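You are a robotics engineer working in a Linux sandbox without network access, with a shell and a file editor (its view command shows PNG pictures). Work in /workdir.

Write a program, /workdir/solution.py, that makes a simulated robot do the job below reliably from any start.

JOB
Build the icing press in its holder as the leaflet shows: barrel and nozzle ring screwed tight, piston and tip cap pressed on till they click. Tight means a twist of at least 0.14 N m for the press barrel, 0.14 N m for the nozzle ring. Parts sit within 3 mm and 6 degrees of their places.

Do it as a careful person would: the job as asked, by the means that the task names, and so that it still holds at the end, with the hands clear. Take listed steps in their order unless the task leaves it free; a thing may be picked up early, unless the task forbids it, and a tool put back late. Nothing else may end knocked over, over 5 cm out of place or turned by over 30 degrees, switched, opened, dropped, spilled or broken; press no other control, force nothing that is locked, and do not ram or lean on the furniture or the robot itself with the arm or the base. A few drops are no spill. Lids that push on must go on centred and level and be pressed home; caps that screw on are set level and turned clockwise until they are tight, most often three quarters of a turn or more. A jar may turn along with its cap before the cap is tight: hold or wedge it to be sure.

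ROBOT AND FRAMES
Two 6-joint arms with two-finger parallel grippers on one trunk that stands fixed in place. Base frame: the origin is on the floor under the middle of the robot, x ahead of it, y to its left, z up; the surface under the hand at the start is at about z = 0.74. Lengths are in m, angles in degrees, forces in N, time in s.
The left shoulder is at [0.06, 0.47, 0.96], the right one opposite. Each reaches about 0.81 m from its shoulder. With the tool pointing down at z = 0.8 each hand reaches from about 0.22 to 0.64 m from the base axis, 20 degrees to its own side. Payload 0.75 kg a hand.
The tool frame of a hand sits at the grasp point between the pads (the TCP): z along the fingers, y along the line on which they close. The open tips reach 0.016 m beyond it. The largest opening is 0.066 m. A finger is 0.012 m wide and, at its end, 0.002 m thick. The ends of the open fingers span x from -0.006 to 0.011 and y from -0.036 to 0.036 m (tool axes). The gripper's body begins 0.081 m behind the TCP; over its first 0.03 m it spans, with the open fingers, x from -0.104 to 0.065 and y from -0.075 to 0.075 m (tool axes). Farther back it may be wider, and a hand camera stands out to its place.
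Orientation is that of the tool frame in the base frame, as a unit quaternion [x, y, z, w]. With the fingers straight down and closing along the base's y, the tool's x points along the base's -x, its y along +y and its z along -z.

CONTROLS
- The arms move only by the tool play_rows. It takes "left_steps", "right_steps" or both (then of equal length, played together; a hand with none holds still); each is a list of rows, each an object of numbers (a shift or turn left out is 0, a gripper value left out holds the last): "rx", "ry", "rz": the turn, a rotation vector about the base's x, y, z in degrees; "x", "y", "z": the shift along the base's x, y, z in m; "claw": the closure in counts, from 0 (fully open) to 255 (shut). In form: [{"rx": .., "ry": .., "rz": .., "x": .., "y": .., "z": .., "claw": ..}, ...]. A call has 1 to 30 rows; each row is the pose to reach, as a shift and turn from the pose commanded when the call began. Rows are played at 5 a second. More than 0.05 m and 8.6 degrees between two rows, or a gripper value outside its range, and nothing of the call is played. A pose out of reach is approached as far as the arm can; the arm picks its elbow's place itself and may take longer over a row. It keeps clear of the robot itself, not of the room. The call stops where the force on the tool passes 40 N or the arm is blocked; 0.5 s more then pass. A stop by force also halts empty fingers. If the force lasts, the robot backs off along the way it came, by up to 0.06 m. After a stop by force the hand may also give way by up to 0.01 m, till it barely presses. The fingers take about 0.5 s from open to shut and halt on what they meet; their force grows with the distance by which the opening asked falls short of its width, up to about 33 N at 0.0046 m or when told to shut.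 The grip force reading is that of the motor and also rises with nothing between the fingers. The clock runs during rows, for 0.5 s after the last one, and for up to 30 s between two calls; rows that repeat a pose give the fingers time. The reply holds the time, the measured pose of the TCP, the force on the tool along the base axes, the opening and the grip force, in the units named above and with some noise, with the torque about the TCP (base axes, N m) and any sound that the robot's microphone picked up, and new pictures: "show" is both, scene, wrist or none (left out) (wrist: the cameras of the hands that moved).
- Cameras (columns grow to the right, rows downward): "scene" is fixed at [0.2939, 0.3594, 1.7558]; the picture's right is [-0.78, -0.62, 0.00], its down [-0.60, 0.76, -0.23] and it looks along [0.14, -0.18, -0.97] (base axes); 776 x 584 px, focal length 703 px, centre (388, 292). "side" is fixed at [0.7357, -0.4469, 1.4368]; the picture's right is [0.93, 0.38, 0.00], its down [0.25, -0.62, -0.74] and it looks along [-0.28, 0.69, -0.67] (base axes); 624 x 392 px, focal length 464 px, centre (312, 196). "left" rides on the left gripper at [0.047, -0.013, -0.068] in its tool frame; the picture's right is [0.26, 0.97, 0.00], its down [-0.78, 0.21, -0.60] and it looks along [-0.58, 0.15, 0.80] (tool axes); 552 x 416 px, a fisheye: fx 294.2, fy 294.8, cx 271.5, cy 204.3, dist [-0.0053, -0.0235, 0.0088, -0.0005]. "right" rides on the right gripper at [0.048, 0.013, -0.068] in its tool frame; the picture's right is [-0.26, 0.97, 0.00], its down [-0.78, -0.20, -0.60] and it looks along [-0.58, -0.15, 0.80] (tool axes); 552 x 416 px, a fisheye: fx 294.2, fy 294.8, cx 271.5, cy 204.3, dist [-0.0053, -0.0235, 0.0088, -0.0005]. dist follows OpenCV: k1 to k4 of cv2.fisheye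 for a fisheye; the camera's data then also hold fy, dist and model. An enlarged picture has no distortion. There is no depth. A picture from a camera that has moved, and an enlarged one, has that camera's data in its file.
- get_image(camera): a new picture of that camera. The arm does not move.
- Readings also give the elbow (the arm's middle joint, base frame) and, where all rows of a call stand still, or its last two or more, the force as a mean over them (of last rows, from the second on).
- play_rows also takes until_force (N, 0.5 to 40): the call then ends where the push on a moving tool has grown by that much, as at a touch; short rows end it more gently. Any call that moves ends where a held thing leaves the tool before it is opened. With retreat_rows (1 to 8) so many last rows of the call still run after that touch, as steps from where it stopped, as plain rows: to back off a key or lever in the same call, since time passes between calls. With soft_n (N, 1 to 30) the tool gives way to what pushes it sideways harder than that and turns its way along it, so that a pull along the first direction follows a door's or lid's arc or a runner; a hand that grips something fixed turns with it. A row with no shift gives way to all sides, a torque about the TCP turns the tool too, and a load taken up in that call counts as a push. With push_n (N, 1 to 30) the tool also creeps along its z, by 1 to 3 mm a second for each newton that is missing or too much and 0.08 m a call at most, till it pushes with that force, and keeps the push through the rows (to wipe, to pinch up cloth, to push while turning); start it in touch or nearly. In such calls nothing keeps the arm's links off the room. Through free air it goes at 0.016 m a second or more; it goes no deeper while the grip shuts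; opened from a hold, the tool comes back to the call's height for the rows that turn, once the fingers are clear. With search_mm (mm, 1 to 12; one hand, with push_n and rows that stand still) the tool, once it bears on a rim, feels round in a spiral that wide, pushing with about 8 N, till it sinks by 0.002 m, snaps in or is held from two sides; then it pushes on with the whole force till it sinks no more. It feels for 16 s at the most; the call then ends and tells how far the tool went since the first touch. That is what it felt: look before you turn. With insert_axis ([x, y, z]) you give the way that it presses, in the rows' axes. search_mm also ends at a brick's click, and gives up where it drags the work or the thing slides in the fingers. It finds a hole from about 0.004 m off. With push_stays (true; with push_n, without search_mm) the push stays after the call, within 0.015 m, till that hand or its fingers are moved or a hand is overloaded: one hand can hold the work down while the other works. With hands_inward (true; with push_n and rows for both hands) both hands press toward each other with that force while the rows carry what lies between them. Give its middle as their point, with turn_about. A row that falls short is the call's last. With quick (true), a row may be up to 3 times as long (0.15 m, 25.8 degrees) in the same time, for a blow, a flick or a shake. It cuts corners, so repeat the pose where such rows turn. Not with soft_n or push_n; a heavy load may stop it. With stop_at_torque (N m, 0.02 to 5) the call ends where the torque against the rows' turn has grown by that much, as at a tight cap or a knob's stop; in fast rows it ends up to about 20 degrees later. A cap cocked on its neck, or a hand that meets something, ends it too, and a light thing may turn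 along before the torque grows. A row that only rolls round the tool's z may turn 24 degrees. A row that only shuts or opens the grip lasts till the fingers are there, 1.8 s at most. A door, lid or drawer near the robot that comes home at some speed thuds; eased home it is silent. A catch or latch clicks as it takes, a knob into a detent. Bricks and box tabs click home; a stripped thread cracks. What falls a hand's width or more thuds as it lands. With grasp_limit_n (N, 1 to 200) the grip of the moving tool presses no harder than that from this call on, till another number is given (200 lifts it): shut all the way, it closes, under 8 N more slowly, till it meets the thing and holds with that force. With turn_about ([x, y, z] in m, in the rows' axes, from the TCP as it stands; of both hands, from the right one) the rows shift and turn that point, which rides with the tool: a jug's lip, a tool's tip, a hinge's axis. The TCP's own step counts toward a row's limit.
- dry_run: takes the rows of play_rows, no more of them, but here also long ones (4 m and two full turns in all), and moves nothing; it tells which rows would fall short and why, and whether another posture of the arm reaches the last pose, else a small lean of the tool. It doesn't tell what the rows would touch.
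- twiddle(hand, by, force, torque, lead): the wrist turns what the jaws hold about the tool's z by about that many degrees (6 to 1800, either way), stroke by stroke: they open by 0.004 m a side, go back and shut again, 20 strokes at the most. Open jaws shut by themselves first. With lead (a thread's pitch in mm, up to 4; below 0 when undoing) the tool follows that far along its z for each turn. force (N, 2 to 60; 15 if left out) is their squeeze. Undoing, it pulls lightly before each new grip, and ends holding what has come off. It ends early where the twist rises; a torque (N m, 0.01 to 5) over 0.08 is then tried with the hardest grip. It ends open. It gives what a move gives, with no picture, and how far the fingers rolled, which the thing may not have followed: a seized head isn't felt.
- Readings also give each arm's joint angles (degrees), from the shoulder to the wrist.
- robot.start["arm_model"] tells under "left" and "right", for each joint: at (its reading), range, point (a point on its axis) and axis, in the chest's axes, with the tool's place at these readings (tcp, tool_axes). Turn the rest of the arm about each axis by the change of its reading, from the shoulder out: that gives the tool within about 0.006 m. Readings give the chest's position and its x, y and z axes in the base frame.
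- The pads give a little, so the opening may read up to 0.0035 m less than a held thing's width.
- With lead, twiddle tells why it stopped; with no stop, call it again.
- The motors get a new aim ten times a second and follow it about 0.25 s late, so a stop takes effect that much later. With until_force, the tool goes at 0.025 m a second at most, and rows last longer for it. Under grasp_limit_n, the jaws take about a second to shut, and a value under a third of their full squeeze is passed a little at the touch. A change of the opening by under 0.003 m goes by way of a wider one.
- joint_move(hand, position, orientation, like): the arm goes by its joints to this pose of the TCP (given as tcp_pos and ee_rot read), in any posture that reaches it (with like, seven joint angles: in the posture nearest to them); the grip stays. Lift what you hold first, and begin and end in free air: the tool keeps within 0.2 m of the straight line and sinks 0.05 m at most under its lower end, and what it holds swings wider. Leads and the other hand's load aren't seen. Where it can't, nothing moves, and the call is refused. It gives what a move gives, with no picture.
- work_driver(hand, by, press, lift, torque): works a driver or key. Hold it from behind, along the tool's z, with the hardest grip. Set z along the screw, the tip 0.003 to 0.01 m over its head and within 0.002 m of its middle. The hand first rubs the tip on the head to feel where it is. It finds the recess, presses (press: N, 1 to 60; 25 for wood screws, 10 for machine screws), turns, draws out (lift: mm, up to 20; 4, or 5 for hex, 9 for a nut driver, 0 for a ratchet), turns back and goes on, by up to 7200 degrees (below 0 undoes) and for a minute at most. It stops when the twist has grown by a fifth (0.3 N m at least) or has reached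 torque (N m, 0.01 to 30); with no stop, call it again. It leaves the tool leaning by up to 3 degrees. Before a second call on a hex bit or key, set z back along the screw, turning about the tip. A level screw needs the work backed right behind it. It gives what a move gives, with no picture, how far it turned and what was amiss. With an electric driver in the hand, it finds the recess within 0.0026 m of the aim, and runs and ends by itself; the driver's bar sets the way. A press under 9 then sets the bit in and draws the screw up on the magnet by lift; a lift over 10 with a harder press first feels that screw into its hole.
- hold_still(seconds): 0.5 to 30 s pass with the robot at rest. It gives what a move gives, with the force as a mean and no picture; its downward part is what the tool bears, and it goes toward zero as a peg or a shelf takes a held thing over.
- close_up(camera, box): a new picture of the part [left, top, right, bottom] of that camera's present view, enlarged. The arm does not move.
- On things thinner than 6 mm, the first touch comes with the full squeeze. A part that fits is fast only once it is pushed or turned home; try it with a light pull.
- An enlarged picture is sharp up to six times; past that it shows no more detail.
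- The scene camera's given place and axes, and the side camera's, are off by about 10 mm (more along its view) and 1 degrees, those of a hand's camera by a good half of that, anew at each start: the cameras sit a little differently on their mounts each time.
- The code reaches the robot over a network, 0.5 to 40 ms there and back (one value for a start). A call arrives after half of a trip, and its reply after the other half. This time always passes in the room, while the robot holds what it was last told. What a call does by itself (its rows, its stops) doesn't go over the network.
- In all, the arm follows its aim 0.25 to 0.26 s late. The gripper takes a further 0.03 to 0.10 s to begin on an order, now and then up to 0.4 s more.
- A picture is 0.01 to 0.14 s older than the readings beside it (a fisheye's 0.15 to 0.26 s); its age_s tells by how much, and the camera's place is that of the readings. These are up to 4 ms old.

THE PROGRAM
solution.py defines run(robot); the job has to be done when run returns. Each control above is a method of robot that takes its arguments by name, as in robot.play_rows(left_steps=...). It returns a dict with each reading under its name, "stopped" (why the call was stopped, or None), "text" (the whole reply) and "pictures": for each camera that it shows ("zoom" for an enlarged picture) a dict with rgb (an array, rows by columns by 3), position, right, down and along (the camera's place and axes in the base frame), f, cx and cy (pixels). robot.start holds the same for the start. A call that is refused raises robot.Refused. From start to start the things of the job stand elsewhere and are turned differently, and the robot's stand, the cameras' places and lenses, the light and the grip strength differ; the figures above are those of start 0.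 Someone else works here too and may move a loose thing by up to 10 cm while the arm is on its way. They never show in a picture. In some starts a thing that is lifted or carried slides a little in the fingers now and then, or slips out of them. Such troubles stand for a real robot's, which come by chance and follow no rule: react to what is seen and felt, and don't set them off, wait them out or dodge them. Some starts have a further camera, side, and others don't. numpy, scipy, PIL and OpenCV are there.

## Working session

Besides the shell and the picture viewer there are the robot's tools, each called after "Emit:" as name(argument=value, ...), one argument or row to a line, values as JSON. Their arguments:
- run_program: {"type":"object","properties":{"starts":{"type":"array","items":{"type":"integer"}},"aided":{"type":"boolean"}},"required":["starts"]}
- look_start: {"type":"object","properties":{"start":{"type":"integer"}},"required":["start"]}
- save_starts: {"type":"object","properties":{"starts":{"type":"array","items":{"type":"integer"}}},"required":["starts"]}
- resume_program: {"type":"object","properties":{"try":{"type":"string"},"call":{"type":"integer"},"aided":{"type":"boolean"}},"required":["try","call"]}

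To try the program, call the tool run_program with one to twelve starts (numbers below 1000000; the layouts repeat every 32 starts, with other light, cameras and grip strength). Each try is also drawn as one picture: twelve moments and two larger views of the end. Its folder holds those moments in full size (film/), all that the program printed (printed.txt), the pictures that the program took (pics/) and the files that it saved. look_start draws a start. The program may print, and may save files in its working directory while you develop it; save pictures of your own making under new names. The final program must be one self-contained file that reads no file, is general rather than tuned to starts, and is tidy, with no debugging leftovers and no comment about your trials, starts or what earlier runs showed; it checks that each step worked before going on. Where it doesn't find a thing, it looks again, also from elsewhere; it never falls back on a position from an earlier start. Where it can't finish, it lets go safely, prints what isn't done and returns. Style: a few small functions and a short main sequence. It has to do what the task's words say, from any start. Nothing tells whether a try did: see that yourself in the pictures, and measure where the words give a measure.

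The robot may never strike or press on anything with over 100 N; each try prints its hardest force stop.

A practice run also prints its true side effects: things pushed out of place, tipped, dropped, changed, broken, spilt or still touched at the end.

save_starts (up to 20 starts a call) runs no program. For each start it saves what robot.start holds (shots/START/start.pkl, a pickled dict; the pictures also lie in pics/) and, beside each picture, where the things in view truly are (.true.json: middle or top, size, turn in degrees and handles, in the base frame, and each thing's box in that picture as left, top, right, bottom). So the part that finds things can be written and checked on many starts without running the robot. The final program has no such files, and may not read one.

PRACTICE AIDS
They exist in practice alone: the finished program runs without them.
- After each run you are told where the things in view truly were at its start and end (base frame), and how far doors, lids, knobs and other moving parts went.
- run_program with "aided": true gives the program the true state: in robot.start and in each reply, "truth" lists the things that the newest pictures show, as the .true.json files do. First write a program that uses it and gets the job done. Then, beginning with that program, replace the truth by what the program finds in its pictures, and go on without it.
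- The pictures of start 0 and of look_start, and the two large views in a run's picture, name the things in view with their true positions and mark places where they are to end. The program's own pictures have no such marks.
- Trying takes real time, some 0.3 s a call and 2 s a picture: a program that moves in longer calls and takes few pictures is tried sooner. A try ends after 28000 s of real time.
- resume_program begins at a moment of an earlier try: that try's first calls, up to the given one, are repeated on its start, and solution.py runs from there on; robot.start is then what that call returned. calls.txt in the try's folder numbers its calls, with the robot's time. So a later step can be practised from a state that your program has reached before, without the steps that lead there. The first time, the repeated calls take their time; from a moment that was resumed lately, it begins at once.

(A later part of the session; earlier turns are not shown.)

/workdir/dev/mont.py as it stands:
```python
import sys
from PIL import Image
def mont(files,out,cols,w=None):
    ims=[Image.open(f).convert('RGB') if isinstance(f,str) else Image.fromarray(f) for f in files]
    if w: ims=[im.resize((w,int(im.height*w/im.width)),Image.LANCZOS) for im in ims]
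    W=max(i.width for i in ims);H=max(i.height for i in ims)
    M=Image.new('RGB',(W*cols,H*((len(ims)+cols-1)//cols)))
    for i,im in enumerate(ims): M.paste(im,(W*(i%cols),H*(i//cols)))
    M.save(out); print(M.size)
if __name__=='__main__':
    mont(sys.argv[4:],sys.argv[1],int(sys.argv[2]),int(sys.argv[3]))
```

Emit:
run_program(
  starts=[0,28,16,8,10,14],
  aided=true,
)

```text
start 0: the program crashed; ended at 273 s after 215 calls; force stops 1, the hardest at 41 N; side effects: press piston is still touched; picture: runs/012_start0/film.png
truly, at the start (base frame, m): press holder middle [0.291, 0.214, 0.774], turned 74.0 degrees; plunger middle [0.439, 0.113, 0.789], turned 136.0 degrees; winged press head middle [0.571, 0.264, 0.75], turned 176.0 degrees; piston seal middle [0.448, 0.231, 0.744], turned -143.0 degrees; star nozzle middle [0.615, 0.056, 0.76], turned 154.0 degrees; piston middle [0.451, 0.306, 0.75], turned -63.0 degrees; press barrel middle [0.605, 0.133, 0.793], turned -177.0 degrees; nozzle ring middle [0.431, 0.415, 0.749], turned -131.0 degrees; tip cap middle [0.438, -0.139, 0.75], turned 109.0 degrees; cake tin middle [0.57, -0.31, 0.777], turned -90.0 degrees
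truly, at the end (base frame, m): press holder middle [0.291, 0.214, 0.774], turned 74.0 degrees; plunger middle [0.299, 0.216, 0.815], turned 130.0 degrees; winged press head middle [0.556, 0.214, 0.75], turned -178.0 degrees; piston seal middle [0.448, 0.231, 0.744], turned -143.0 degrees; star nozzle middle [0.615, 0.056, 0.76], turned 154.0 degrees; piston middle [0.306, 0.217, 0.865], turned 26.0 degrees; press barrel middle [0.605, 0.133, 0.793], turned -177.0 degrees; nozzle ring middle [0.431, 0.415, 0.749], turned -131.0 degrees; tip cap middle [0.438, -0.139, 0.75], turned 109.0 degrees; cake tin middle [0.57, -0.31, 0.777], turned -90.0 degrees
Traceback (most recent call last):
  File "solution.py", line 979, in run
    arm.play([arm.lead(arm.q)+arm.wrench_aim(th.place,np.array([0,0,-F]))])
    ~~~~~~~~^^^^^^^^^^^^^^^^^^^^^^^^^^^^^^^^^^^^^^^^^^^^^^^^^^^^^^^^^^^^^^^
  File "solution.py", line 547, in play
    self.read(self.robot.play_rows(**{f"{self.side}_steps": rows}, **options))
    ~~~~~~~~~^^^^^^^^^^^^^^^^^^^^^^^^^^^^^^^^^^^^^^^^^^^^^^^^^^^^^^^^^^^^^^^^^
  File "solution.py", line 529, in read
    raise Setback(f"the {self.side} arm stopped: {reply['stopped']}")
<run_path>.Setback: the left arm stopped: stopped in row 1 (left hand): the force on the tool passed its limit at 41 N (the readings are from after the stop); the commanded pose is now the measured one

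start 28: the program ran to its end; ended at 415 s after 404 calls; force stops 0; side effects: press barrel is still touched; picture: runs/012_start28/film.png
truly, at the start (base frame, m): press holder middle [0.521, 0.17, 0.774], turned -106.0 degrees; plunger middle [0.504, 0.432, 0.789], turned 81.0 degrees; winged press head middle [0.444, -0.052, 0.75], turned -102.0 degrees; piston seal middle [0.395, 0.261, 0.744], turned -149.0 degrees; star nozzle middle [0.422, 0.355, 0.76], turned -111.0 degrees; piston middle [0.366, 0.555, 0.75], turned -83.0 degrees; press barrel middle [0.327, 0.346, 0.793], turned 143.0 degrees; nozzle ring middle [0.529, 0.349, 0.749], turned 130.0 degrees; tip cap middle [0.33, 0.058, 0.75], turned -146.0 degrees
truly, at the end (base frame, m): press holder middle [0.521, 0.17, 0.774], turned -106.0 degrees; plunger middle [0.521, 0.169, 0.813], turned 57.0 degrees; winged press head middle [0.521, 0.169, 0.806], turned -106.0 degrees; piston seal middle [0.521, 0.17, 0.866], turned 104.0 degrees; star nozzle middle [0.422, 0.355, 0.76], turned -111.0 degrees; piston middle [0.521, 0.169, 0.863], turned 27.0 degrees; press barrel middle [0.522, 0.169, 0.865], turned -76.0 degrees; nozzle ring middle [0.529, 0.349, 0.749], turned 130.0 degrees; tip cap middle [0.33, 0.058, 0.75], turned -146.0 degrees; press leaflet middle [0.774, 0.215, 0.873], turned -106.0 degrees; cake tin middle [0.57, -0.31, 0.777], turned -90.0 degrees

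start 16: the program crashed; ended at 378 s after 308 calls; force stops 0; side effects: press piston is still touched; picture: runs/012_start16/film.png
truly, at the start (base frame, m): press holder middle [0.559, 0.004, 0.774], turned -98.0 degrees; plunger middle [0.522, 0.16, 0.789], turned -171.0 degrees; winged press head middle [0.483, -0.3, 0.75], turned -53.0 degrees; piston seal middle [0.584, -0.249, 0.744], turned 164.0 degrees; star nozzle middle [0.402, 0.072, 0.76], turned -113.0 degrees; piston middle [0.474, 0.286, 0.75], turned 77.0 degrees; press barrel middle [0.313, 0.067, 0.793], turned 165.0 degrees; nozzle ring middle [0.401, -0.102, 0.749], turned 25.0 degrees; tip cap middle [0.483, -0.166, 0.75], turned -33.0 degrees
truly, at the end (base frame, m): press holder middle [0.557, 0.005, 0.777], turned -98.0 degrees; plunger middle [0.553, 0.009, 0.817], turned -113.0 degrees; winged press head middle [0.554, 0.008, 0.81], turned 82.0 degrees; piston seal middle [0.584, -0.249, 0.744], turned 164.0 degrees; star nozzle middle [0.402, 0.072, 0.76], turned -113.0 degrees; piston middle [0.547, 0.014, 0.867], turned -39.0 degrees; press barrel middle [0.313, 0.067, 0.793], turned 165.0 degrees; nozzle ring middle [0.401, -0.102, 0.749], turned 25.0 degrees; tip cap middle [0.483, -0.166, 0.75], turned -33.0 degrees; press leaflet middle [0.774, -0.121, 0.873], turned -83.0 degrees; cake tin middle [0.57, -0.51, 0.777], turned -90.0 degrees
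Traceback (most recent call last):
  File "solution.py", line 982, in run
    let_go(bench,arm,th,bench.things[p.base])
    ~~~~~~^^^^^^^^^^^^^^^^^^^^^^^^^^^^^^^^^^^
  File "solution.py", line 863, in let_go
    arm.open(PARTS[thing.name].width + SPARE)
    ~~~~~~~~^^^^^^^^^^^^^^^^^^^^^^^^^^^^^^^^^
  File "solution.py", line 579, in open
    self.rest(int(np.clip(255 * (1 - width / OPEN), 0, 255)), rows=4)
    ~~~~~~~~~^^^^^^^^^^^^^^^^^^^^^^^^^^^^^^^^^^^^^^^^^^^^^^^^^^^^^^^^
  File "solution.py", line 576, in rest
    self.play([self.lead(self.q)] * rows, claw, **options)
    ~~~~~~~~~^^^^^^^^^^^^^^^^^^^^^^^^^^^^^^^^^^^^^^^^^^^^^
  File "solution.py", line 547, in play
    self.read(self.robot.play_rows(**{f"{self.side}_steps": rows}, **options))
              ~~~~~~~~~~~~~~~~~~~~^^^^^^^^^^^^^^^^^^^^^^^^^^^^^^^^^^^^^^^^^^^
  File "solution.py", line 915, in f
    o=getattr(s._r,n)(**k); _S['calls']+=1; s.note(o); return o
Refused: row 1 steps farther than a row can; nothing moved

start 8: the program crashed; ended at 389 s after 294 calls; force stops 0; side effects: press piston is still touched; picture: runs/012_start8/film.png
truly, at the start (base frame, m): press holder middle [0.542, 0.071, 0.774], turned 13.0 degrees; plunger middle [0.455, 0.379, 0.789], turned -37.0 degrees; winged press head middle [0.536, -0.164, 0.75], turned -93.0 degrees; piston seal middle [0.712, -0.181, 0.744], turned -113.0 degrees; star nozzle middle [0.384, 0.02, 0.76], turned -177.0 degrees; piston middle [0.353, 0.228, 0.75], turned -25.0 degrees; press barrel middle [0.538, 0.216, 0.793], turned 99.0 degrees; nozzle ring middle [0.478, 0.306, 0.749], turned -108.0 degrees; tip cap middle [0.537, -0.032, 0.75], turned 157.0 degrees
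truly, at the end (base frame, m): press holder middle [0.542, 0.071, 0.774], turned 13.0 degrees; plunger middle [0.539, 0.073, 0.814], turned 132.0 degrees; winged press head middle [0.539, 0.072, 0.807], turned 13.0 degrees; piston seal middle [0.712, -0.181, 0.744], turned -113.0 degrees; star nozzle middle [0.384, 0.02, 0.76], turned -177.0 degrees; piston middle [0.536, 0.075, 0.864], turned 87.0 degrees; press barrel middle [0.538, 0.216, 0.793], turned 99.0 degrees; nozzle ring middle [0.478, 0.306, 0.749], turned -108.0 degrees; tip cap middle [0.537, -0.032, 0.75], turned 157.0 degrees; press leaflet middle [0.796, 0.118, 0.873], turned -90.0 degrees; cake tin middle [0.62, -0.41, 0.777], turned -90.0 degrees
Traceback (most recent call last):
  File "solution.py", line 982, in run
    let_go(bench,arm,th,bench.things[p.base])
    ~~~~~~^^^^^^^^^^^^^^^^^^^^^^^^^^^^^^^^^^^
  File "solution.py", line 863, in let_go
    arm.open(PARTS[thing.name].width + SPARE)
    ~~~~~~~~^^^^^^^^^^^^^^^^^^^^^^^^^^^^^^^^^
  File "solution.py", line 579, in open
    self.rest(int(np.clip(255 * (1 - width / OPEN), 0, 255)), rows=4)
    ~~~~~~~~~^^^^^^^^^^^^^^^^^^^^^^^^^^^^^^^^^^^^^^^^^^^^^^^^^^^^^^^^
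  File "solution.py", line 576, in rest
    self.play([self.lead(self.q)] * rows, claw, **options)
    ~~~~~~~~~^^^^^^^^^^^^^^^^^^^^^^^^^^^^^^^^^^^^^^^^^^^^^
  File "solution.py", line 547, in play
    self.read(self.robot.play_rows(**{f"{self.side}_steps": rows}, **options))
              ~~~~~~~~~~~~~~~~~~~~^^^^^^^^^^^^^^^^^^^^^^^^^^^^^^^^^^^^^^^^^^^
  File "solution.py", line 915, in f
    o=getattr(s._r,n)(**k); _S['calls']+=1; s.note(o); return o
Refused: row 1 steps farther than a row can; nothing moved

start 10: the program crashed; ended at 292 s after 274 calls; force stops 0; side effects: press piston is still touched; picture: runs/012_start10/film.png
truly, at the start (base frame, m): press holder middle [0.472, 0.002, 0.774], turned -92.0 degrees; plunger middle [0.329, -0.047, 0.789], turned 118.0 degrees; winged press head middle [0.303, 0.035, 0.75], turned 12.0 degrees; piston seal middle [0.515, -0.299, 0.744], turned 78.0 degrees; star nozzle middle [0.599, -0.039, 0.76], turned 162.0 degrees; piston middle [0.363, 0.194, 0.75], turned 96.0 degrees; press barrel middle [0.383, -0.14, 0.793], turned 101.0 degrees; nozzle ring middle [0.583, 0.108, 0.749], turned -11.0 degrees; tip cap middle [0.498, 0.135, 0.75], turned -9.0 degrees
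truly, at the end (base frame, m): press holder middle [0.472, 0.002, 0.774], turned -92.0 degrees; plunger middle [0.47, 0.006, 0.814], turned -179.0 degrees; winged press head middle [0.471, 0.005, 0.807], turned 88.0 degrees; piston seal middle [0.515, -0.299, 0.744], turned 78.0 degrees; star nozzle middle [0.599, -0.039, 0.76], turned 162.0 degrees; piston middle [0.467, 0.011, 0.864], turned -150.0 degrees; press barrel middle [0.383, -0.14, 0.793], turned 101.0 degrees; nozzle ring middle [0.583, 0.108, 0.749], turned -11.0 degrees; tip cap middle [0.498, 0.135, 0.75], turned -9.0 degrees; press leaflet middle [0.759, 0.092, 0.873], turned -82.0 degrees; cake tin middle [0.57, -0.51, 0.777], turned -90.0 degrees
Traceback (most recent call last):
  File "solution.py", line 982, in run
    let_go(bench,arm,th,bench.things[p.base])
    ~~~~~~^^^^^^^^^^^^^^^^^^^^^^^^^^^^^^^^^^^
  File "solution.py", line 863, in let_go
    arm.open(PARTS[thing.name].width + SPARE)
    ~~~~~~~~^^^^^^^^^^^^^^^^^^^^^^^^^^^^^^^^^
  File "solution.py", line 579, in open
    self.rest(int(np.clip(255 * (1 - width / OPEN), 0, 255)), rows=4)
    ~~~~~~~~~^^^^^^^^^^^^^^^^^^^^^^^^^^^^^^^^^^^^^^^^^^^^^^^^^^^^^^^^
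  File "solution.py", line 576, in rest
    self.play([self.lead(self.q)] * rows, claw, **options)
    ~~~~~~~~~^^^^^^^^^^^^^^^^^^^^^^^^^^^^^^^^^^^^^^^^^^^^^
  File "solution.py", line 547, in play
    self.read(self.robot.play_rows(**{f"{self.side}_steps": rows}, **options))
              ~~~~~~~~~~~~~~~~~~~~^^^^^^^^^^^^^^^^^^^^^^^^^^^^^^^^^^^^^^^^^^^
  File "solution.py", line 915, in f
    o=getattr(s._r,n)(**k); _S['calls']+=1; s.note(o); return o
Refused: row 1 steps farther than a row can; nothing moved

start 14: the program ran to its end; ended at 371 s after 366 calls; force stops 0; side effects: press barrel is still touched; picture: runs/012_start14/film.png
truly, at the start (base frame, m): press holder middle [0.375, 0.181, 0.774], turned 90.0 degrees; plunger middle [0.258, 0.291, 0.789], turned -3.0 degrees; winged press head middle [0.411, 0.024, 0.75], turned -21.0 degrees; piston seal middle [0.53, 0.297, 0.744], turned -21.0 degrees; star nozzle middle [0.554, -0.122, 0.76], turned 29.0 degrees; piston middle [0.615, 0.196, 0.75], turned 78.0 degrees; press barrel middle [0.496, 0.411, 0.793], turned 2.0 degrees; nozzle ring middle [0.417, 0.412, 0.749], turned -72.0 degrees; tip cap middle [0.495, 0.195, 0.75], turned 27.0 degrees; lid middle [0.58, 0.71, 0.828], turned -90.0 degrees; cake tin middle [0.57, -0.31, 0.777], turned -90.0 degrees; biscuit tin middle [0.58, 0.71, 0.782], turned -90.0 degrees
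truly, at the end (base frame, m): press holder middle [0.375, 0.181, 0.774], turned 90.0 degrees; plunger middle [0.375, 0.18, 0.813], turned -2.0 degrees; winged press head middle [0.375, 0.18, 0.806], turned 90.0 degrees; piston seal middle [0.375, 0.179, 0.867], turned -16.0 degrees; star nozzle middle [0.554, -0.122, 0.76], turned 29.0 degrees; piston middle [0.375, 0.179, 0.864], turned -63.0 degrees; press barrel middle [0.375, 0.18, 0.923], turned -35.0 degrees; nozzle ring middle [0.417, 0.412, 0.749], turned -72.0 degrees; tip cap middle [0.495, 0.195, 0.75], turned 27.0 degrees; press leaflet middle [0.779, 0.129, 0.873], turned -94.0 degrees; cake tin middle [0.57, -0.31, 0.777], turned -90.0 degrees
```

```bash
cd /workdir; for d in runs/012_*; do echo == $d; grep -v "look\|mount" $d/log.txt | sed 's/np.float64//g' | cut -c1-170; tail -1 $d/log.txt; done
```

```text
== runs/012_start0
[21 38s r42] calib right [0.6 0.6 0.3 -2.3 -0.4 2.5] [0.0 0.0] [-0.0 0.7 6.6 0.2 -0.1 -0.1] [-0.1 -0.1 0.1]
[39 79s r88] calib left [-1.1 -0.0 0.7 3.9 -0.2 0.5] [-0.0 0.0] [2.6 -3.4 2.0 -0.2 -0.0 -0.0] [-0.3 0.0 0.0]
[39 79s r88] PLAN plunger left tilt 0 [-42.1 53.2 59.2 -4.3 67.0 0.4] None
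[88 136s r159] lowered -1.6 [-2.1, 1.7, 9.8]
[88 136s r159] CHECKPOINT plunger
[98 142s r169] PLAN head left tilt 0 [-20.2 64.6 49.6 -4.2 65.0 -32.9] None
[151 203s r237] lowered 55.2 [1.3, 1.6, 14.6]
[151 203s r237] CHECKPOINT head
[158 208s r250] PLAN piston left tilt 24 [-29.4 52.5 78.0 15.0 66.8 -143.0] None
[206 266s r350] REPLY {'heard': 'snap'}
[206 266s r350] lowered 1.8 [0.5, 1.1, 6.8]
[206 266s r350] CHECKPOINT piston
[207 267s r351] press 3 [0.1 0.1 0.0] [-0.9 1.5 7.4] [(0.09), (0.06), (0.0)] [-0.0 -0.6 -0.3 0.3 -0.3 -0.0]
[208 268s r352] press 6 [0.8 -0.0 0.0] [-0.4 0.4 9.9] [(0.15), (0.16), (-0.05)] [-0.0 -0.3 -0.1 0.5 -0.6 0.0]
[209 268s r353] press 9 [1.4 -0.1 -0.4] [-2.1 0.7 13.9] [(0.1), (0.13), (-0.05)] [-0.0 0.1 -0.1 0.8 -0.7 -0.1]
[210 269s r354] press 12 [4.0 -0.6 -0.0] [-0.6 -0.6 16.4] [(0.08), (0.14), (0.02)] [0.0 0.4 0.3 0.8 -0.9 0.0]
[211 270s r355] press 15 [5.6 -0.3 -0.8] [-2.9 1.1 20.0] [(0.14), (0.09), (0.02)] [0.1 0.6 0.3 1.0 -1.1 -0.0]
[212 271s r357] press 18 [8.0 0.5 -0.9] [-1.7 1.6 24.0] [(0.32), (0.2), (-0.01)] [-0.0 1.1 0.4 1.2 -1.4 -0.0]
[213 271s r358] press 21 [9.3 1.2 -1.2] [-2.7 2.4 31.1] [(0.42), (0.17), (0.01)] [0.0 1.3 0.5 1.5 -1.8 0.0]
[214 272s r359] press 24 [11.2 2.0 -1.1] [-2.9 2.1 34.4] [(0.43), (0.23), (0.0)] [0.0 1.5 0.9 1.6 -2.2 -0.1]
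[215 273s r361] REPLY {'stopped': 'stopped in row 1 (left hand): the force on the tool passed its limit at 41 N (the readings are from after the stop); the commanded pose
[215 273s r361] REPLY {'stopped': 'stopped in row 1 (left hand): the force on the tool passed its limit at 41 N (the readings are from after the stop); the commanded pose is now the measured one', 'stops so far': '1, the hardest at 41 N', 'stopped in row 1 (left hand)': 'the force on the tool passed its limit at 41 N (the readings are from after the stop); the commanded pose is now the measured one'}
== runs/012_start10
[20 33s r38] calib right [-0.6 -0.2 -0.1 2.3 -0.1 0.2] [0.3 -0.0] [1.8 -3.5 2.2 -0.3 0.1 0.1] [0.0 -0.1 0.0]
[39 78s r90] calib left [0.9 -0.1 0.2 -3.1 -0.1 1.0] [0.0 0.0] [1.6 2.1 2.5 -0.1 -0.0 -0.0] [0.2 -0.0 0.0]
[39 78s r91] PLAN plunger left tilt 24 [-57.6 56.1 57.4 -19.9 52.7 61.2] None
[101 136s r170] lowered -1.0 [0.5, 0.1, 6.9]
[101 136s r170] CHECKPOINT plunger
[112 143s r181] PLAN head left tilt 24 [-52.9 58.4 66.0 -23.4 63.1 113.5] None
[201 222s r321] lowered 0.2 [-0.6, 1.8, 6.3]
[201 222s r321] CHECKPOINT head
[209 227s r330] PLAN piston left tilt 24 [-34.5 50.2 83.0 -18.5 63.2 137.1] None
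[260 282s r409] REPLY {'heard': 'snap'}
[264 285s r414] lowered 2.1 [0.4, -0.2, 7.6]
[264 285s r414] CHECKPOINT piston
[265 286s r415] press 3 [-0.2 1.0 -0.3] [-1.8 1.7 3.3] [(-0.1), (0.01), (-0.02)] [-0.1 -0.8 -0.3 0.0 0.2 -0.1]
[266 287s r416] press 6 [-1.6 2.1 -0.3] [-0.7 0.5 6.5] [(-0.08), (-0.08), (0.01)] [-0.0 -0.3 0.3 0.1 0.1 -0.2]
[267 288s r417] press 9 [-2.6 2.9 -0.4] [1.4 -1.8 11.3] [(-0.12), (-0.1), (-0.03)] [0.0 0.4 0.1 -0.1 1.2 0.1]
[268 288s r419] press 12 [-4.1 4.6 -0.2] [0.0 -0.6 14.7] [(-0.12), (-0.04), (0.0)] [-0.0 1.0 0.4 -0.0 1.3 0.0]
[269 289s r421] press 15 [-4.7 6.1 -0.1] [2.9 -2.6 17.4] [(-0.23), (-0.04), (0.05)] [-0.0 1.4 0.7 -0.1 1.8 -0.0]
[270 290s r422] press 18 [-5.6 8.1 -0.1] [1.7 -2.4 17.8] [(-0.18), (-0.14), (0.02)] [-0.0 1.7 1.6 -0.2 1.5 0.1]
[271 290s r423] press 21 [-6.8 10.8 -0.7] [3.4 -2.9 20.6] [(-0.19), (-0.12), (0.05)] [-0.1 2.3 1.6 -0.1 1.8 -0.0]
[272 291s r424] press 24 [-7.3 12.3 -1.0] [6.1 -5.5 21.7] [(-0.37), (-0.1), (0.0)] [-0.0 2.8 1.8 -0.2 2.5 0.0]
[273 292s r425] press 27 [-7.6 13.7 -1.1] [6.4 -6.5 24.1] [(-0.39), (-0.08), (-0.03)] [-0.1 3.4 1.8 -0.1 3.2 0.0]
[273 292s r425] press 27 [-7.6 13.7 -1.1] [6.4 -6.5 24.1] [np.float64(-0.39), np.float64(-0.08), np.float64(-0.03)] [-0.1 3.4 1.8 -0.1 3.2 0.0]
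== runs/012_start14
[21 37s r43] calib right [-0.9 -0.3 -0.1 2.4 1.5 -1.1] [0.1 -0.0] [4.8 -1.8 1.1 -0.3 -0.1 -0.0] [-0.0 -0.2 -0.0]
[39 78s r89] calib left [-0.0 -0.4 -0.0 0.5 -1.0 3.6] [-0.0 -0.0] [-2.4 -1.7 -1.2 0.2 -0.2 -0.0] [0.1 0.4 0.1]
[39 78s r89] PLAN plunger left tilt 0 [-41.5 14.6 125.2 -0.5 41.2 2.7] None
[93 130s r156] lowered -1.0 [-1.4, 2.1, 8.0]
[93 130s r156] CHECKPOINT plunger
[103 136s r165] PLAN head left tilt -12 [-54.7 62.2 55.6 10.0 56.1 123.2] None
[189 212s r296] lowered 0.5 [-1.5, 0.7, 12.5]
[189 212s r296] CHECKPOINT head
[196 216s r305] PLAN piston left tilt 24 [-25.6 64.5 54.0 -0.9 38.7 -2.3] None
[243 265s r377] REPLY {'heard': 'snap'}
[246 267s r380] lowered 1.1 [3.2, -0.5, 12.1]
[246 267s r380] CHECKPOINT piston
[247 268s r381] press 3 [0.2 0.0 0.1] [0.4 0.3 3.3] [(-0.02), (0.01), (0.06)] [0.0 -0.6 -0.4 0.3 -0.3 0.0]
[248 269s r382] press 6 [1.3 0.3 0.0] [1.0 -0.8 8.3] [(0.08), (0.09), (0.02)] [0.0 -0.3 -0.1 0.4 -0.5 0.1]
[249 269s r383] press 9 [1.5 0.3 -0.1] [-1.6 0.1 12.7] [(-0.02), (0.07), (-0.01)] [0.1 0.1 -0.1 0.8 -0.8 -0.1]
[250 270s r385] press 12 [2.7 -0.1 -0.2] [-1.7 0.5 16.3] [(0.05), (0.13), (0.03)] [0.0 0.5 0.2 1.2 -0.9 0.1]
[251 271s r385] press 15 [3.6 -0.2 -0.8] [-3.5 1.7 18.7] [(0.09), (0.2), (-0.03)] [0.2 0.8 0.3 1.1 -1.3 0.1]
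[252 272s r386] press 18 [4.0 -0.3 -1.7] [-5.2 3.1 22.9] [(0.15), (0.22), (0.02)] [0.2 1.1 0.6 1.4 -1.7 0.1]
[253 272s r388] press 21 [4.4 -0.2 -1.9] [-5.3 3.9 30.4] [(0.22), (0.15), (0.02)] [0.2 1.6 0.6 1.7 -1.9 0.1]
[254 273s r389] press 24 [4.6 -0.2 -2.1] [-6.2 2.9 34.3] [(0.21), (0.2), (0.0)] [0.3 2.0 0.8 1.8 -2.2 0.1]
[255 274s r390] press 27 [4.8 -0.2 -2.2] [-5.8 3.2 38.7] [(0.3), (0.31), (0.03)] [0.3 2.3 1.0 2.0 -2.6 -0.1]
[263 279s r398] PLAN seal left tilt 0 [-20.0 57.2 67.0 -0.5 56.8 42.7] None
[307 323s r461] lowered 1.4 [0.4, 0.2, 7.6]
[307 323s r461] CHECKPOINT seal
[314 327s r468] PLAN barrel left tilt 0 [-7.6 40.2 83.6 -0.2 57.0 1.4] None
[363 370s r531] lowered 64.3 [1.3, -2.6, 7.2]
[363 370s r531] CHECKPOINT barrel
[366 371s r536] look36 l w47.5 barrel 0.91/538 [-0.2 -1.7 130.4 -0.1 0.2] inhand [4.0 -0.5 88.4 -0.1 0.4] TRUE [0.0 -1.0] z130 tilt0 
== runs/012_start16
[20 32s r38] calib right [0.5 0.1 0.1 -2.1 0.9 1.3] [0.1 0.0] [3.0 3.8 1.7 -0.1 -0.0 0.0] [0.1 0.3 0.0]
[39 78s r92] calib left [0.1 -0.0 0.5 0.0 2.3 0.2] [-0.0 0.0] [9.6 -2.5 2.2 -0.1 0.1 -0.0] [-0.4 -0.2 0.0]
[39 78s r92] PLAN plunger left tilt 34 [-22.9 53.0 66.4 -39.7 54.4 94.6] None
[93 132s r164] lowered -1.5 [-0.7, -1.0, 8.0]
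[93 132s r164] CHECKPOINT plunger
[105 140s r172] PLAN head right tilt 34 [34.2 58.0 70.5 -29.5 70.9 132.2] None
[226 275s r359] lowered -0.7 [-2.1, -1.5, 6.8]
[226 275s r359] CHECKPOINT head
[233 280s r366] PLAN piston left tilt 34 [-37.9 56.3 74.6 33.2 65.6 -133.0] None
[296 370s r464] REPLY {'heard': 'snap'}
[298 372s r466] lowered 1.2 [2.7, -3.2, 7.0]
[298 372s r466] CHECKPOINT piston
[299 372s r468] press 3 [-0.5 0.7 0.1] [0.5 -1.7 5.2] [(-0.12), (-0.08), (0.01)] [0.0 -0.8 -0.3 -0.1 0.3 0.2]
[300 373s r469] press 6 [-1.7 1.7 0.0] [3.1 -2.6 7.8] [(-0.05), (-0.06), (0.0)] [-0.0 -0.1 -0.2 0.1 1.0 -0.1]
[301 374s r471] press 9 [-4.1 3.9 0.2] [0.6 -1.1 9.2] [(-0.17), (-0.08), (0.03)] [-0.0 0.4 0.5 -0.0 0.5 -0.1]
[302 374s r472] press 12 [-5.4 5.0 0.2] [5.2 -4.5 10.9] [(-0.24), (-0.19), (-0.04)] [0.0 0.9 0.7 -0.3 1.8 0.2]
[303 375s r473] press 15 [-6.8 7.2 -0.1] [4.8 -4.7 13.1] [(-0.25), (-0.15), (-0.08)] [-0.0 1.2 1.6 -0.3 1.5 0.1]
[304 376s r475] press 18 [-8.1 8.6 -0.5] [7.4 -5.5 15.7] [(-0.31), (-0.17), (-0.09)] [-0.0 2.0 1.3 -0.4 2.7 0.1]
[305 377s r476] press 21 [-11.3 10.1 -0.5] [5.9 -5.5 21.5] [(-0.31), (-0.14), (0.01)] [0.0 2.6 1.8 -0.2 2.6 0.1]
[306 377s r477] press 24 [-13.0 11.0 -0.5] [8.4 -6.2 26.9] [(-0.39), (-0.15), (-0.04)] [-0.0 3.2 1.7 -0.3 3.8 0.3]
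[307 378s r478] press 27 [-16.8 12.5 0.3] [7.1 -6.7 27.5] [(-0.38), (-0.2), (-0.04)] [0.1 3.7 2.5 -0.3 3.2 0.0]
[307 378s r478] press 27 [-16.8 12.5 0.3] [7.1 -6.7 27.5] [np.float64(-0.38), np.float64(-0.2), np.float64(-0.04)] [0.1 3.7 2.5 -0.3 3.2 0.0]
== runs/012_start28
[21 37s r44] calib right [0.9 0.5 -0.7 -3.0 -0.4 1.5] [0.1 -0.0] [-3.2 2.7 0.5 0.1 -0.0 -0.0] [0.2 0.1 0.1]
[39 78s r93] calib left [-0.2 -0.0 0.0 0.1 1.3 0.3] [-0.1 0.0] [5.2 -0.5 0.6 -0.1 -0.0 -0.0] [0.3 0.4 0.0]
[39 78s r94] PLAN plunger left tilt 0 [-4.8 39.7 84.7 0.2 54.1 3.6] None
[84 126s r157] lowered -1.2 [-1.6, 1.3, 9.3]
[84 126s r157] CHECKPOINT plunger
[95 133s r166] PLAN head left tilt 24 [-51.5 70.4 41.6 -11.2 44.4 26.3] None
[181 207s r297] lowered 0.2 [-0.5, 2.0, 8.8]
[181 207s r297] CHECKPOINT head
[189 212s r305] PLAN piston left tilt -12 [12.8 36.2 108.4 6.2 45.2 15.6] None
[232 263s r371] lowered 10.8 [0.9, 0.0, 8.2]
[232 263s r371] CHECKPOINT piston
[233 263s r372] press 3 [-0.5 0.5 0.0] [-1.5 0.3 3.6] [(-0.04), (0.01), (-0.02)] [-0.0 -0.8 -0.2 0.1 -0.1 -0.1]
[234 264s r374] press 6 [0.0 1.0 -0.2] [2.3 -1.8 8.2] [(-0.03), (0.08), (-0.01)] [0.0 -0.2 -0.3 0.2 0.6 0.1]
[235 265s r375] press 9 [-0.3 1.4 -0.3] [1.7 -1.2 9.4] [(-0.05), (0.04), (-0.02)] [-0.0 0.2 0.1 0.5 0.4 -0.2]
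[236 266s r376] press 12 [-0.0 1.4 -0.6] [2.1 -2.0 14.5] [(-0.03), (0.09), (0.0)] [0.1 0.7 0.2 0.5 1.0 0.1]
[237 266s r378] press 15 [-0.7 2.0 -0.7] [1.9 -2.7 16.3] [(-0.06), (0.09), (0.02)] [-0.0 1.2 0.6 0.8 0.7 0.0]
[238 267s r379] press 18 [-2.0 2.9 -1.3] [0.4 -0.8 18.9] [(-0.09), (0.01), (0.06)] [0.1 1.6 0.9 0.8 0.7 -0.1]
[239 268s r380] REPLY {'heard': 'snap'}
[239 268s r380] press 21 [-3.7 6.3 -9.6] [2.9 -2.2 18.0] [(-0.11), (-0.06), (0.02)] [0.0 1.5 0.6 0.6 1.2 -0.0]
[248 273s r391] PLAN seal left tilt 12 [-37.7 43.2 96.2 15.5 45.3 -125.2] None
[305 329s r465] lowered 0.5 [1.9, 0.1, 7.5]
[305 329s r465] CHECKPOINT seal
[313 334s r473] PLAN barrel left tilt -12 [-25.1 24.3 111.7 -0.3 54.2 -3.1] None
[401 414s r602] lowered 5.2 [0.9, 1.0, 8.3]
[401 414s r602] CHECKPOINT barrel
[404 415s r610] look36 l w47.3 barrel 0.85/348 [0.5 -0.1 71.9 0.7 -0.1] inhand [-13.2 1.7 86.8 12.9 -1.2] TRUE [1.0 -1.0] z72 tilt0 
== runs/012_start8
[21 37s r43] calib right [-0.9 -0.5 -0.2 2.2 1.3 -1.6] [0.0 -0.0] [3.8 0.4 -2.4 -0.2 0.1 0.1] [-0.2 0.1 -0.1]
[40 83s r96] calib left [0.7 0.0 -0.1 -1.7 -0.1 2.0] [-0.2 -0.0] [-0.7 -0.9 -1.3 0.1 -0.2 -0.1] [0.1 -0.1 0.1]
[40 83s r96] PLAN plunger left tilt -24 [-12.5 49.7 70.1 -0.2 84.6 -6.3] None
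[94 144s r179] lowered -3.5 [-0.2, 0.2, 6.1]
[94 144s r179] CHECKPOINT plunger
[105 151s r191] PLAN head right tilt 44 [48.6 73.0 44.5 -47.9 73.8 114.9] None
[221 293s r394] lowered -0.8 [-2.1, -3.5, 8.3]
[221 293s r394] CHECKPOINT head
[229 298s r401] PLAN piston left tilt 24 [-30.7 46.6 90.2 -19.4 61.2 141.1] None
[283 382s r500] REPLY {'heard': 'snap'}
[284 382s r501] lowered 1.6 [1.9, -0.8, 8.1]
[284 382s r501] CHECKPOINT piston
[285 383s r502] press 3 [-1.3 1.4 -0.4] [-0.5 1.1 2.8] [(-0.04), (-0.06), (-0.01)] [-0.0 -0.9 -0.1 0.0 -0.4 -0.1]
[286 384s r503] press 6 [-2.4 2.3 -0.5] [0.4 0.0 7.8] [(-0.01), (-0.11), (0.03)] [0.0 -0.3 -0.0 0.1 0.4 0.1]
[287 384s r504] press 9 [-2.9 3.5 -0.3] [-0.3 1.1 11.2] [(-0.1), (-0.05), (-0.01)] [-0.1 0.3 0.3 0.2 0.7 -0.1]
[288 385s r505] press 12 [-4.3 4.3 -0.5] [1.1 -0.5 11.0] [(-0.08), (-0.12), (0.01)] [0.1 0.7 0.7 0.1 0.9 0.0]
[289 386s r506] press 15 [-4.7 4.6 -0.6] [4.9 -4.3 15.6] [(-0.14), (-0.1), (0.0)] [0.0 1.3 0.7 0.2 1.8 -0.1]
[290 387s r508] press 18 [-7.1 6.6 -4.4] [4.6 -5.4 18.3] [(-0.03), (0.03), (0.01)] [0.0 1.6 1.0 0.2 1.6 -0.0]
[291 388s r509] press 21 [-8.9 7.9 -5.5] [4.9 -4.5 20.0] [(-0.15), (-0.2), (-0.03)] [-0.0 2.3 1.2 0.4 2.0 0.0]
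[292 389s r510] press 24 [-9.6 8.3 -5.6] [5.1 -5.8 23.8] [(-0.18), (-0.23), (-0.03)] [0.1 2.8 1.6 0.2 2.4 0.0]
[293 389s r511] press 27 [-10.1 8.4 -5.7] [6.1 -6.8 27.2] [(-0.15), (-0.35), (0.02)] [0.0 3.6 1.4 0.4 3.2 0.0]
[293 389s r511] press 27 [-10.1 8.4 -5.7] [6.1 -6.8 27.2] [np.float64(-0.15), np.float64(-0.35), np.float64(0.02)] [0.0 3.6 1.4 0.4 3.2 0.0]
```

```bash
cd /workdir && grep look runs/012_start14/log.txt | sed -n '9,40p' | sed 's/| holder.*tilt0//' | cut -c1-230;  grep look runs/012_start16/log.txt | sed -n '9,40p' | sed 's/| holder.*tilt0//' | cut -c1-230
```

```text
[67 105s r123] look9 l w6.8 plunger 0.92/238 [-117.9 111.4 31.5 0.9 -1.0] inhand [5.7 0.4 87.5 -1.2 -0.1] TRUE [-117.0 110.0] z32 tilt0 
[73 116s r138] look10 l w6.8 plunger 0.82/363 [0.3 0.6 51.5 -0.1 0.0] inhand [5.7 0.2 87.7 -0.9 -0.1] TRUE [-1.0 1.0] z52 tilt1  
[79 119s r145] look11 l w6.8 plunger 0.84/363 [-1.6 0.6 36.6 0.1 -0.1] inhand [5.7 0.3 87.6 -0.6 -0.2] TRUE [-2.0 1.0] z38 tilt0  
[103 136s r164] look12 l w23.6 plunger 0.87/330 [0.3 -0.2 23.4 0.4 -0.1] TRUE [0.0 0.0] z24 tilt0 
[109 149s r182] look13 l w57.8 head 0.88/328 [35.9 -157.2 -0.1 0.0 0.0] TRUE [36.0 -157.0] z0 tilt0 
[113 152s r187] look14 l w57.8 head 0.86/321 [36.2 -157.1 -0.1 0.0 0.0] TRUE [36.0 -157.0] z0 tilt0 
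[130 163s r200] look15 l w39.1 head 0.90/281 [36.2 -157.4 31.5 -0.4 0.0] inhand [0.2 -0.1 27.3 11.7 0.2] TRUE [36.0 -158.0] z31 tilt0 noz0.4
[136 174s r216] look16 l w39.1 head 0.91/427 [0.7 1.2 147.5 -0.6 0.0] inhand [0.2 -0.1 27.4 11.7 0.1] TRUE [0.0 1.0] z147 tilt0  
[141 177s r221] look17 l w39.1 head 0.92/427 [0.4 0.6 130.5 -0.4 0.1] inhand [0.2 -0.1 27.4 11.7 0.1] TRUE [0.0 1.0] z130 tilt0  
[196 216s r305] look18 l w57.0 head 0.91/279 [-0.0 0.3 55.8 -0.4 0.0] TRUE [0.0 0.0] z56 tilt0 noz0.5
[202 229s r321] look19 l w42.9 piston 0.76/308 [240.2 15.4 -0.1 -0.0 0.0] TRUE [240.0 15.0] z0 tilt0 
[206 231s r326] look20 l w42.9 piston 0.60/290 [239.9 15.7 -0.1 0.0 0.0] TRUE [240.0 15.0] z0 tilt0 
[224 244s r341] look21 l w26.6 piston 0.90/262 [241.2 14.9 30.8 -0.3 0.3] inhand [11.6 0.1 26.5 -23.0 -0.1] TRUE [241.0 15.0] z31 tilt0 
[230 256s r364] look22 l w26.6 piston 0.88/331 [2.9 -1.0 152.0 -0.8 0.1] inhand [11.9 0.1 26.2 -23.2 0.1] TRUE [3.0 -1.0] z152 tilt1 | plunger 0.86/135 [-0.5 0.7 24.0 -0.1 -0.1] TRUE [0.0 0.0] z24 tilt0 
[236 259s r371] look23 l w26.6 piston 0.85/374 [0.3 0.9 129.8 -0.0 -0.0] inhand [11.9 0.1 26.2 -23.3 0.1] TRUE [0.0 1.0] z130 tilt0 | plunger 0.88/75 [-0.4 0.7 24.0 0.0 -0.1] TRUE [0.0 0.0] z24 tilt0 
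[263 279s r397] look24 l w42.9 piston 0.87/292 [0.7 0.4 113.5 -0.2 -0.0] TRUE [0.0 0.0] z113 tilt0 
[269 291s r411] look25 l w56.6 seal 0.89/290 [155.2 116.4 -0.1 -0.0 -0.0] TRUE [155.0 116.0] z0 tilt0 
[273 293s r415] look26 l w56.6 seal 0.94/292 [155.1 116.9 -0.1 -0.0 -0.0] TRUE [155.0 116.0] z0 tilt0 
[285 301s r426] look27 l w38.8 seal 0.95/276 [153.4 117.1 29.8 0.3 -0.1] inhand [4.4 -0.3 17.6 -0.1 0.1] TRUE [153.0 117.0] z30 tilt0 
[291 311s r440] look28 l w38.8 seal 0.93/366 [1.1 0.5 157.2 -0.6 0.3] inhand [4.2 0.0 17.7 0.5 -0.1] TRUE [1.0 0.0] z157 tilt1 | piston 0.81/315 [0.6 0.3 113.3 0.0 0.1] TRUE [0.0 0.0] z113 tilt0 
[296 314s r448] look29 l w38.8 seal 0.90/399 [-0.4 0.4 140.6 -2.4 2.3] inhand [4.0 0.1 18.2 3.5 -1.2] TRUE [-1.0 0.0] z141 tilt0 | piston 0.84/318 [0.6 0.4 113.4 0.5 -0.7] TRUE [0.0 0.0] z113 tilt0 
[314 327s r467] look30 l w56.6 seal 0.84/206 [0.5 0.6 123.0 0.9 -0.9] TRUE [0.0 0.0] z122 tilt0 
[319 335s r476] look31 l w64.6 barrel 0.84/526 [121.6 230.4 -0.1 0.0 0.0] TRUE [121.0 230.0] z0 tilt0 
[323 338s r480] look32 l w64.6 barrel 0.87/556 [121.6 230.9 -0.1 0.0 0.0] TRUE [121.0 230.0] z0 tilt0 
[339 349s r495] look33 l w47.5 barrel 0.93/540 [122.4 233.4 29.3 0.4 -0.1] inhand [4.1 -0.4 88.3 -0.1 0.3] TRUE [123.0 233.0] z29 tilt0 
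[345 358s r511] look34 l w47.5 barrel 0.91/668 [1.8 2.6 164.2 -0.0 -0.3] inhand [4.1 -0.4 88.4 -0.1 0.3] TRUE [2.0 3.0] z164 tilt0 | head 0.86/204 [0.5 -0.4 55.7 -1.4 0.3] TRUE [1.0 0.0] z56 tilt0 
[351 361s r518] look35 l w47.5 barrel 0.91/671 [1.6 -0.8 145.1 -0.2 0.0] inhand [4.1 -0.4 88.4 -0.1 0.3] TRUE [2.0 0.0] z145 tilt0 | head 0.93/213 [0.5 -0.1 55.9 -1.7 0.3] TRUE [1.0 0.0] z56 tilt0 
[366 371s r536] look36 l w47.5 barrel 0.91/538 [-0.2 -1.7 130.4 -0.1 0.2] inhand [4.0 -0.5 88.4 -0.1 0.4] TRUE [0.0 -1.0] z130 tilt0 
[61 100s r117] look9 l w6.7 plunger 0.91/257 [-38.4 157.7 27.0 0.2 -1.0] inhand [48.8 -0.2 76.5 -32.5 0.3] TRUE [-38.0 157.0] z27 tilt0 
[67 113s r134] look10 l w6.7 plunger 0.93/386 [-3.1 1.0 56.8 0.6 0.4] inhand [48.9 -0.1 76.8 -32.3 0.2] TRUE [-3.0 2.0] z58 tilt1  sea0.4
[75 118s r144] look11 l w6.7 plunger 0.93/383 [-0.5 -1.1 37.2 -0.0 -0.1] inhand [49.0 -0.1 77.1 -32.3 0.2] TRUE [-1.0 -1.0] z38 tilt0  
[105 140s r172] look12 l w23.8 plunger 0.84/260 [0.5 -0.5 23.1 0.5 -0.3] TRUE [1.0 0.0] z24 tilt0 
[116 185s r201] look13 r w57.1 head 0.95/241 [-76.2 -302.9 -0.0 0.0 0.0] TRUE [-76.0 -304.0] z0 tilt0 
[120 187s r206] look14 r w57.1 head 0.96/299 [-76.1 -303.0 -0.1 0.0 0.0] TRUE [-76.0 -304.0] z0 tilt0 
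[142 202s r233] look15 r w40.1 head 0.92/271 [-77.9 -303.7 30.1 0.2 0.2] inhand [14.9 0.3 25.8 -32.1 -0.1] TRUE [-78.0 -305.0] z30 tilt0 
[149 219s r271] look16 r w40.1 head 0.90/401 [-0.2 -1.7 146.5 0.1 0.2] inhand [14.8 0.1 25.7 -32.0 -0.3] TRUE [0.0 -1.0] z146 tilt0  
[155 222s r280] look17 r w40.1 head 0.89/409 [-0.1 -0.9 131.8 -0.4 0.3] inhand [14.8 0.1 25.7 -32.0 -0.3] TRUE [0.0 -1.0] z131 tilt1  
[233 280s r365] look18 r w57.1 head 0.88/278 [0.4 0.9 55.6 0.1 -0.2] TRUE [1.0 1.0] z56 tilt0 
[244 324s r402] look19 l w42.7 piston 0.87/290 [-85.2 280.2 -0.0 0.0 -0.0] TRUE [-85.0 282.0] z0 tilt0 
[248 327s r406] look20 l w42.7 piston 0.86/290 [-85.4 280.2 -0.0 -0.0 -0.0] TRUE [-85.0 282.0] z0 tilt0 
[265 338s r419] look21 l w26.6 piston 0.86/264 [-85.4 280.7 28.9 0.1 -0.2] inhand [14.3 0.2 25.5 -32.0 -0.0] TRUE [-85.0 282.0] z29 tilt0 
[271 352s r439] look22 l w26.6 piston 0.76/339 [1.9 4.3 148.1 -0.1 -0.1] inhand [14.1 0.2 25.4 -32.1 -0.1] TRUE [2.0 4.0] z149 tilt0 | plunger 0.77/145 [0.0 0.1 23.5 0.1 0.3] TRUE [1.0 1.0] z24 tilt0 
[279 356s r447] look23 l w26.6 piston 0.77/396 [-0.8 1.0 127.2 0.4 -0.2] inhand [14.1 0.1 25.5 -32.2 0.1] TRUE [0.0 2.0] z127 tilt1 | plunger 0.54/90 [-0.5 -0.8 23.6 0.1 0.2] TRUE [1.0 1.0] z24 tilt0 
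```

```bash
cd /workdir && python dev/mont.py view/a.png 1 1380 runs/012_start14/dbg/35.jpg runs/012_start16/dbg/23.jpg
```

```text
(1380, 920)
```

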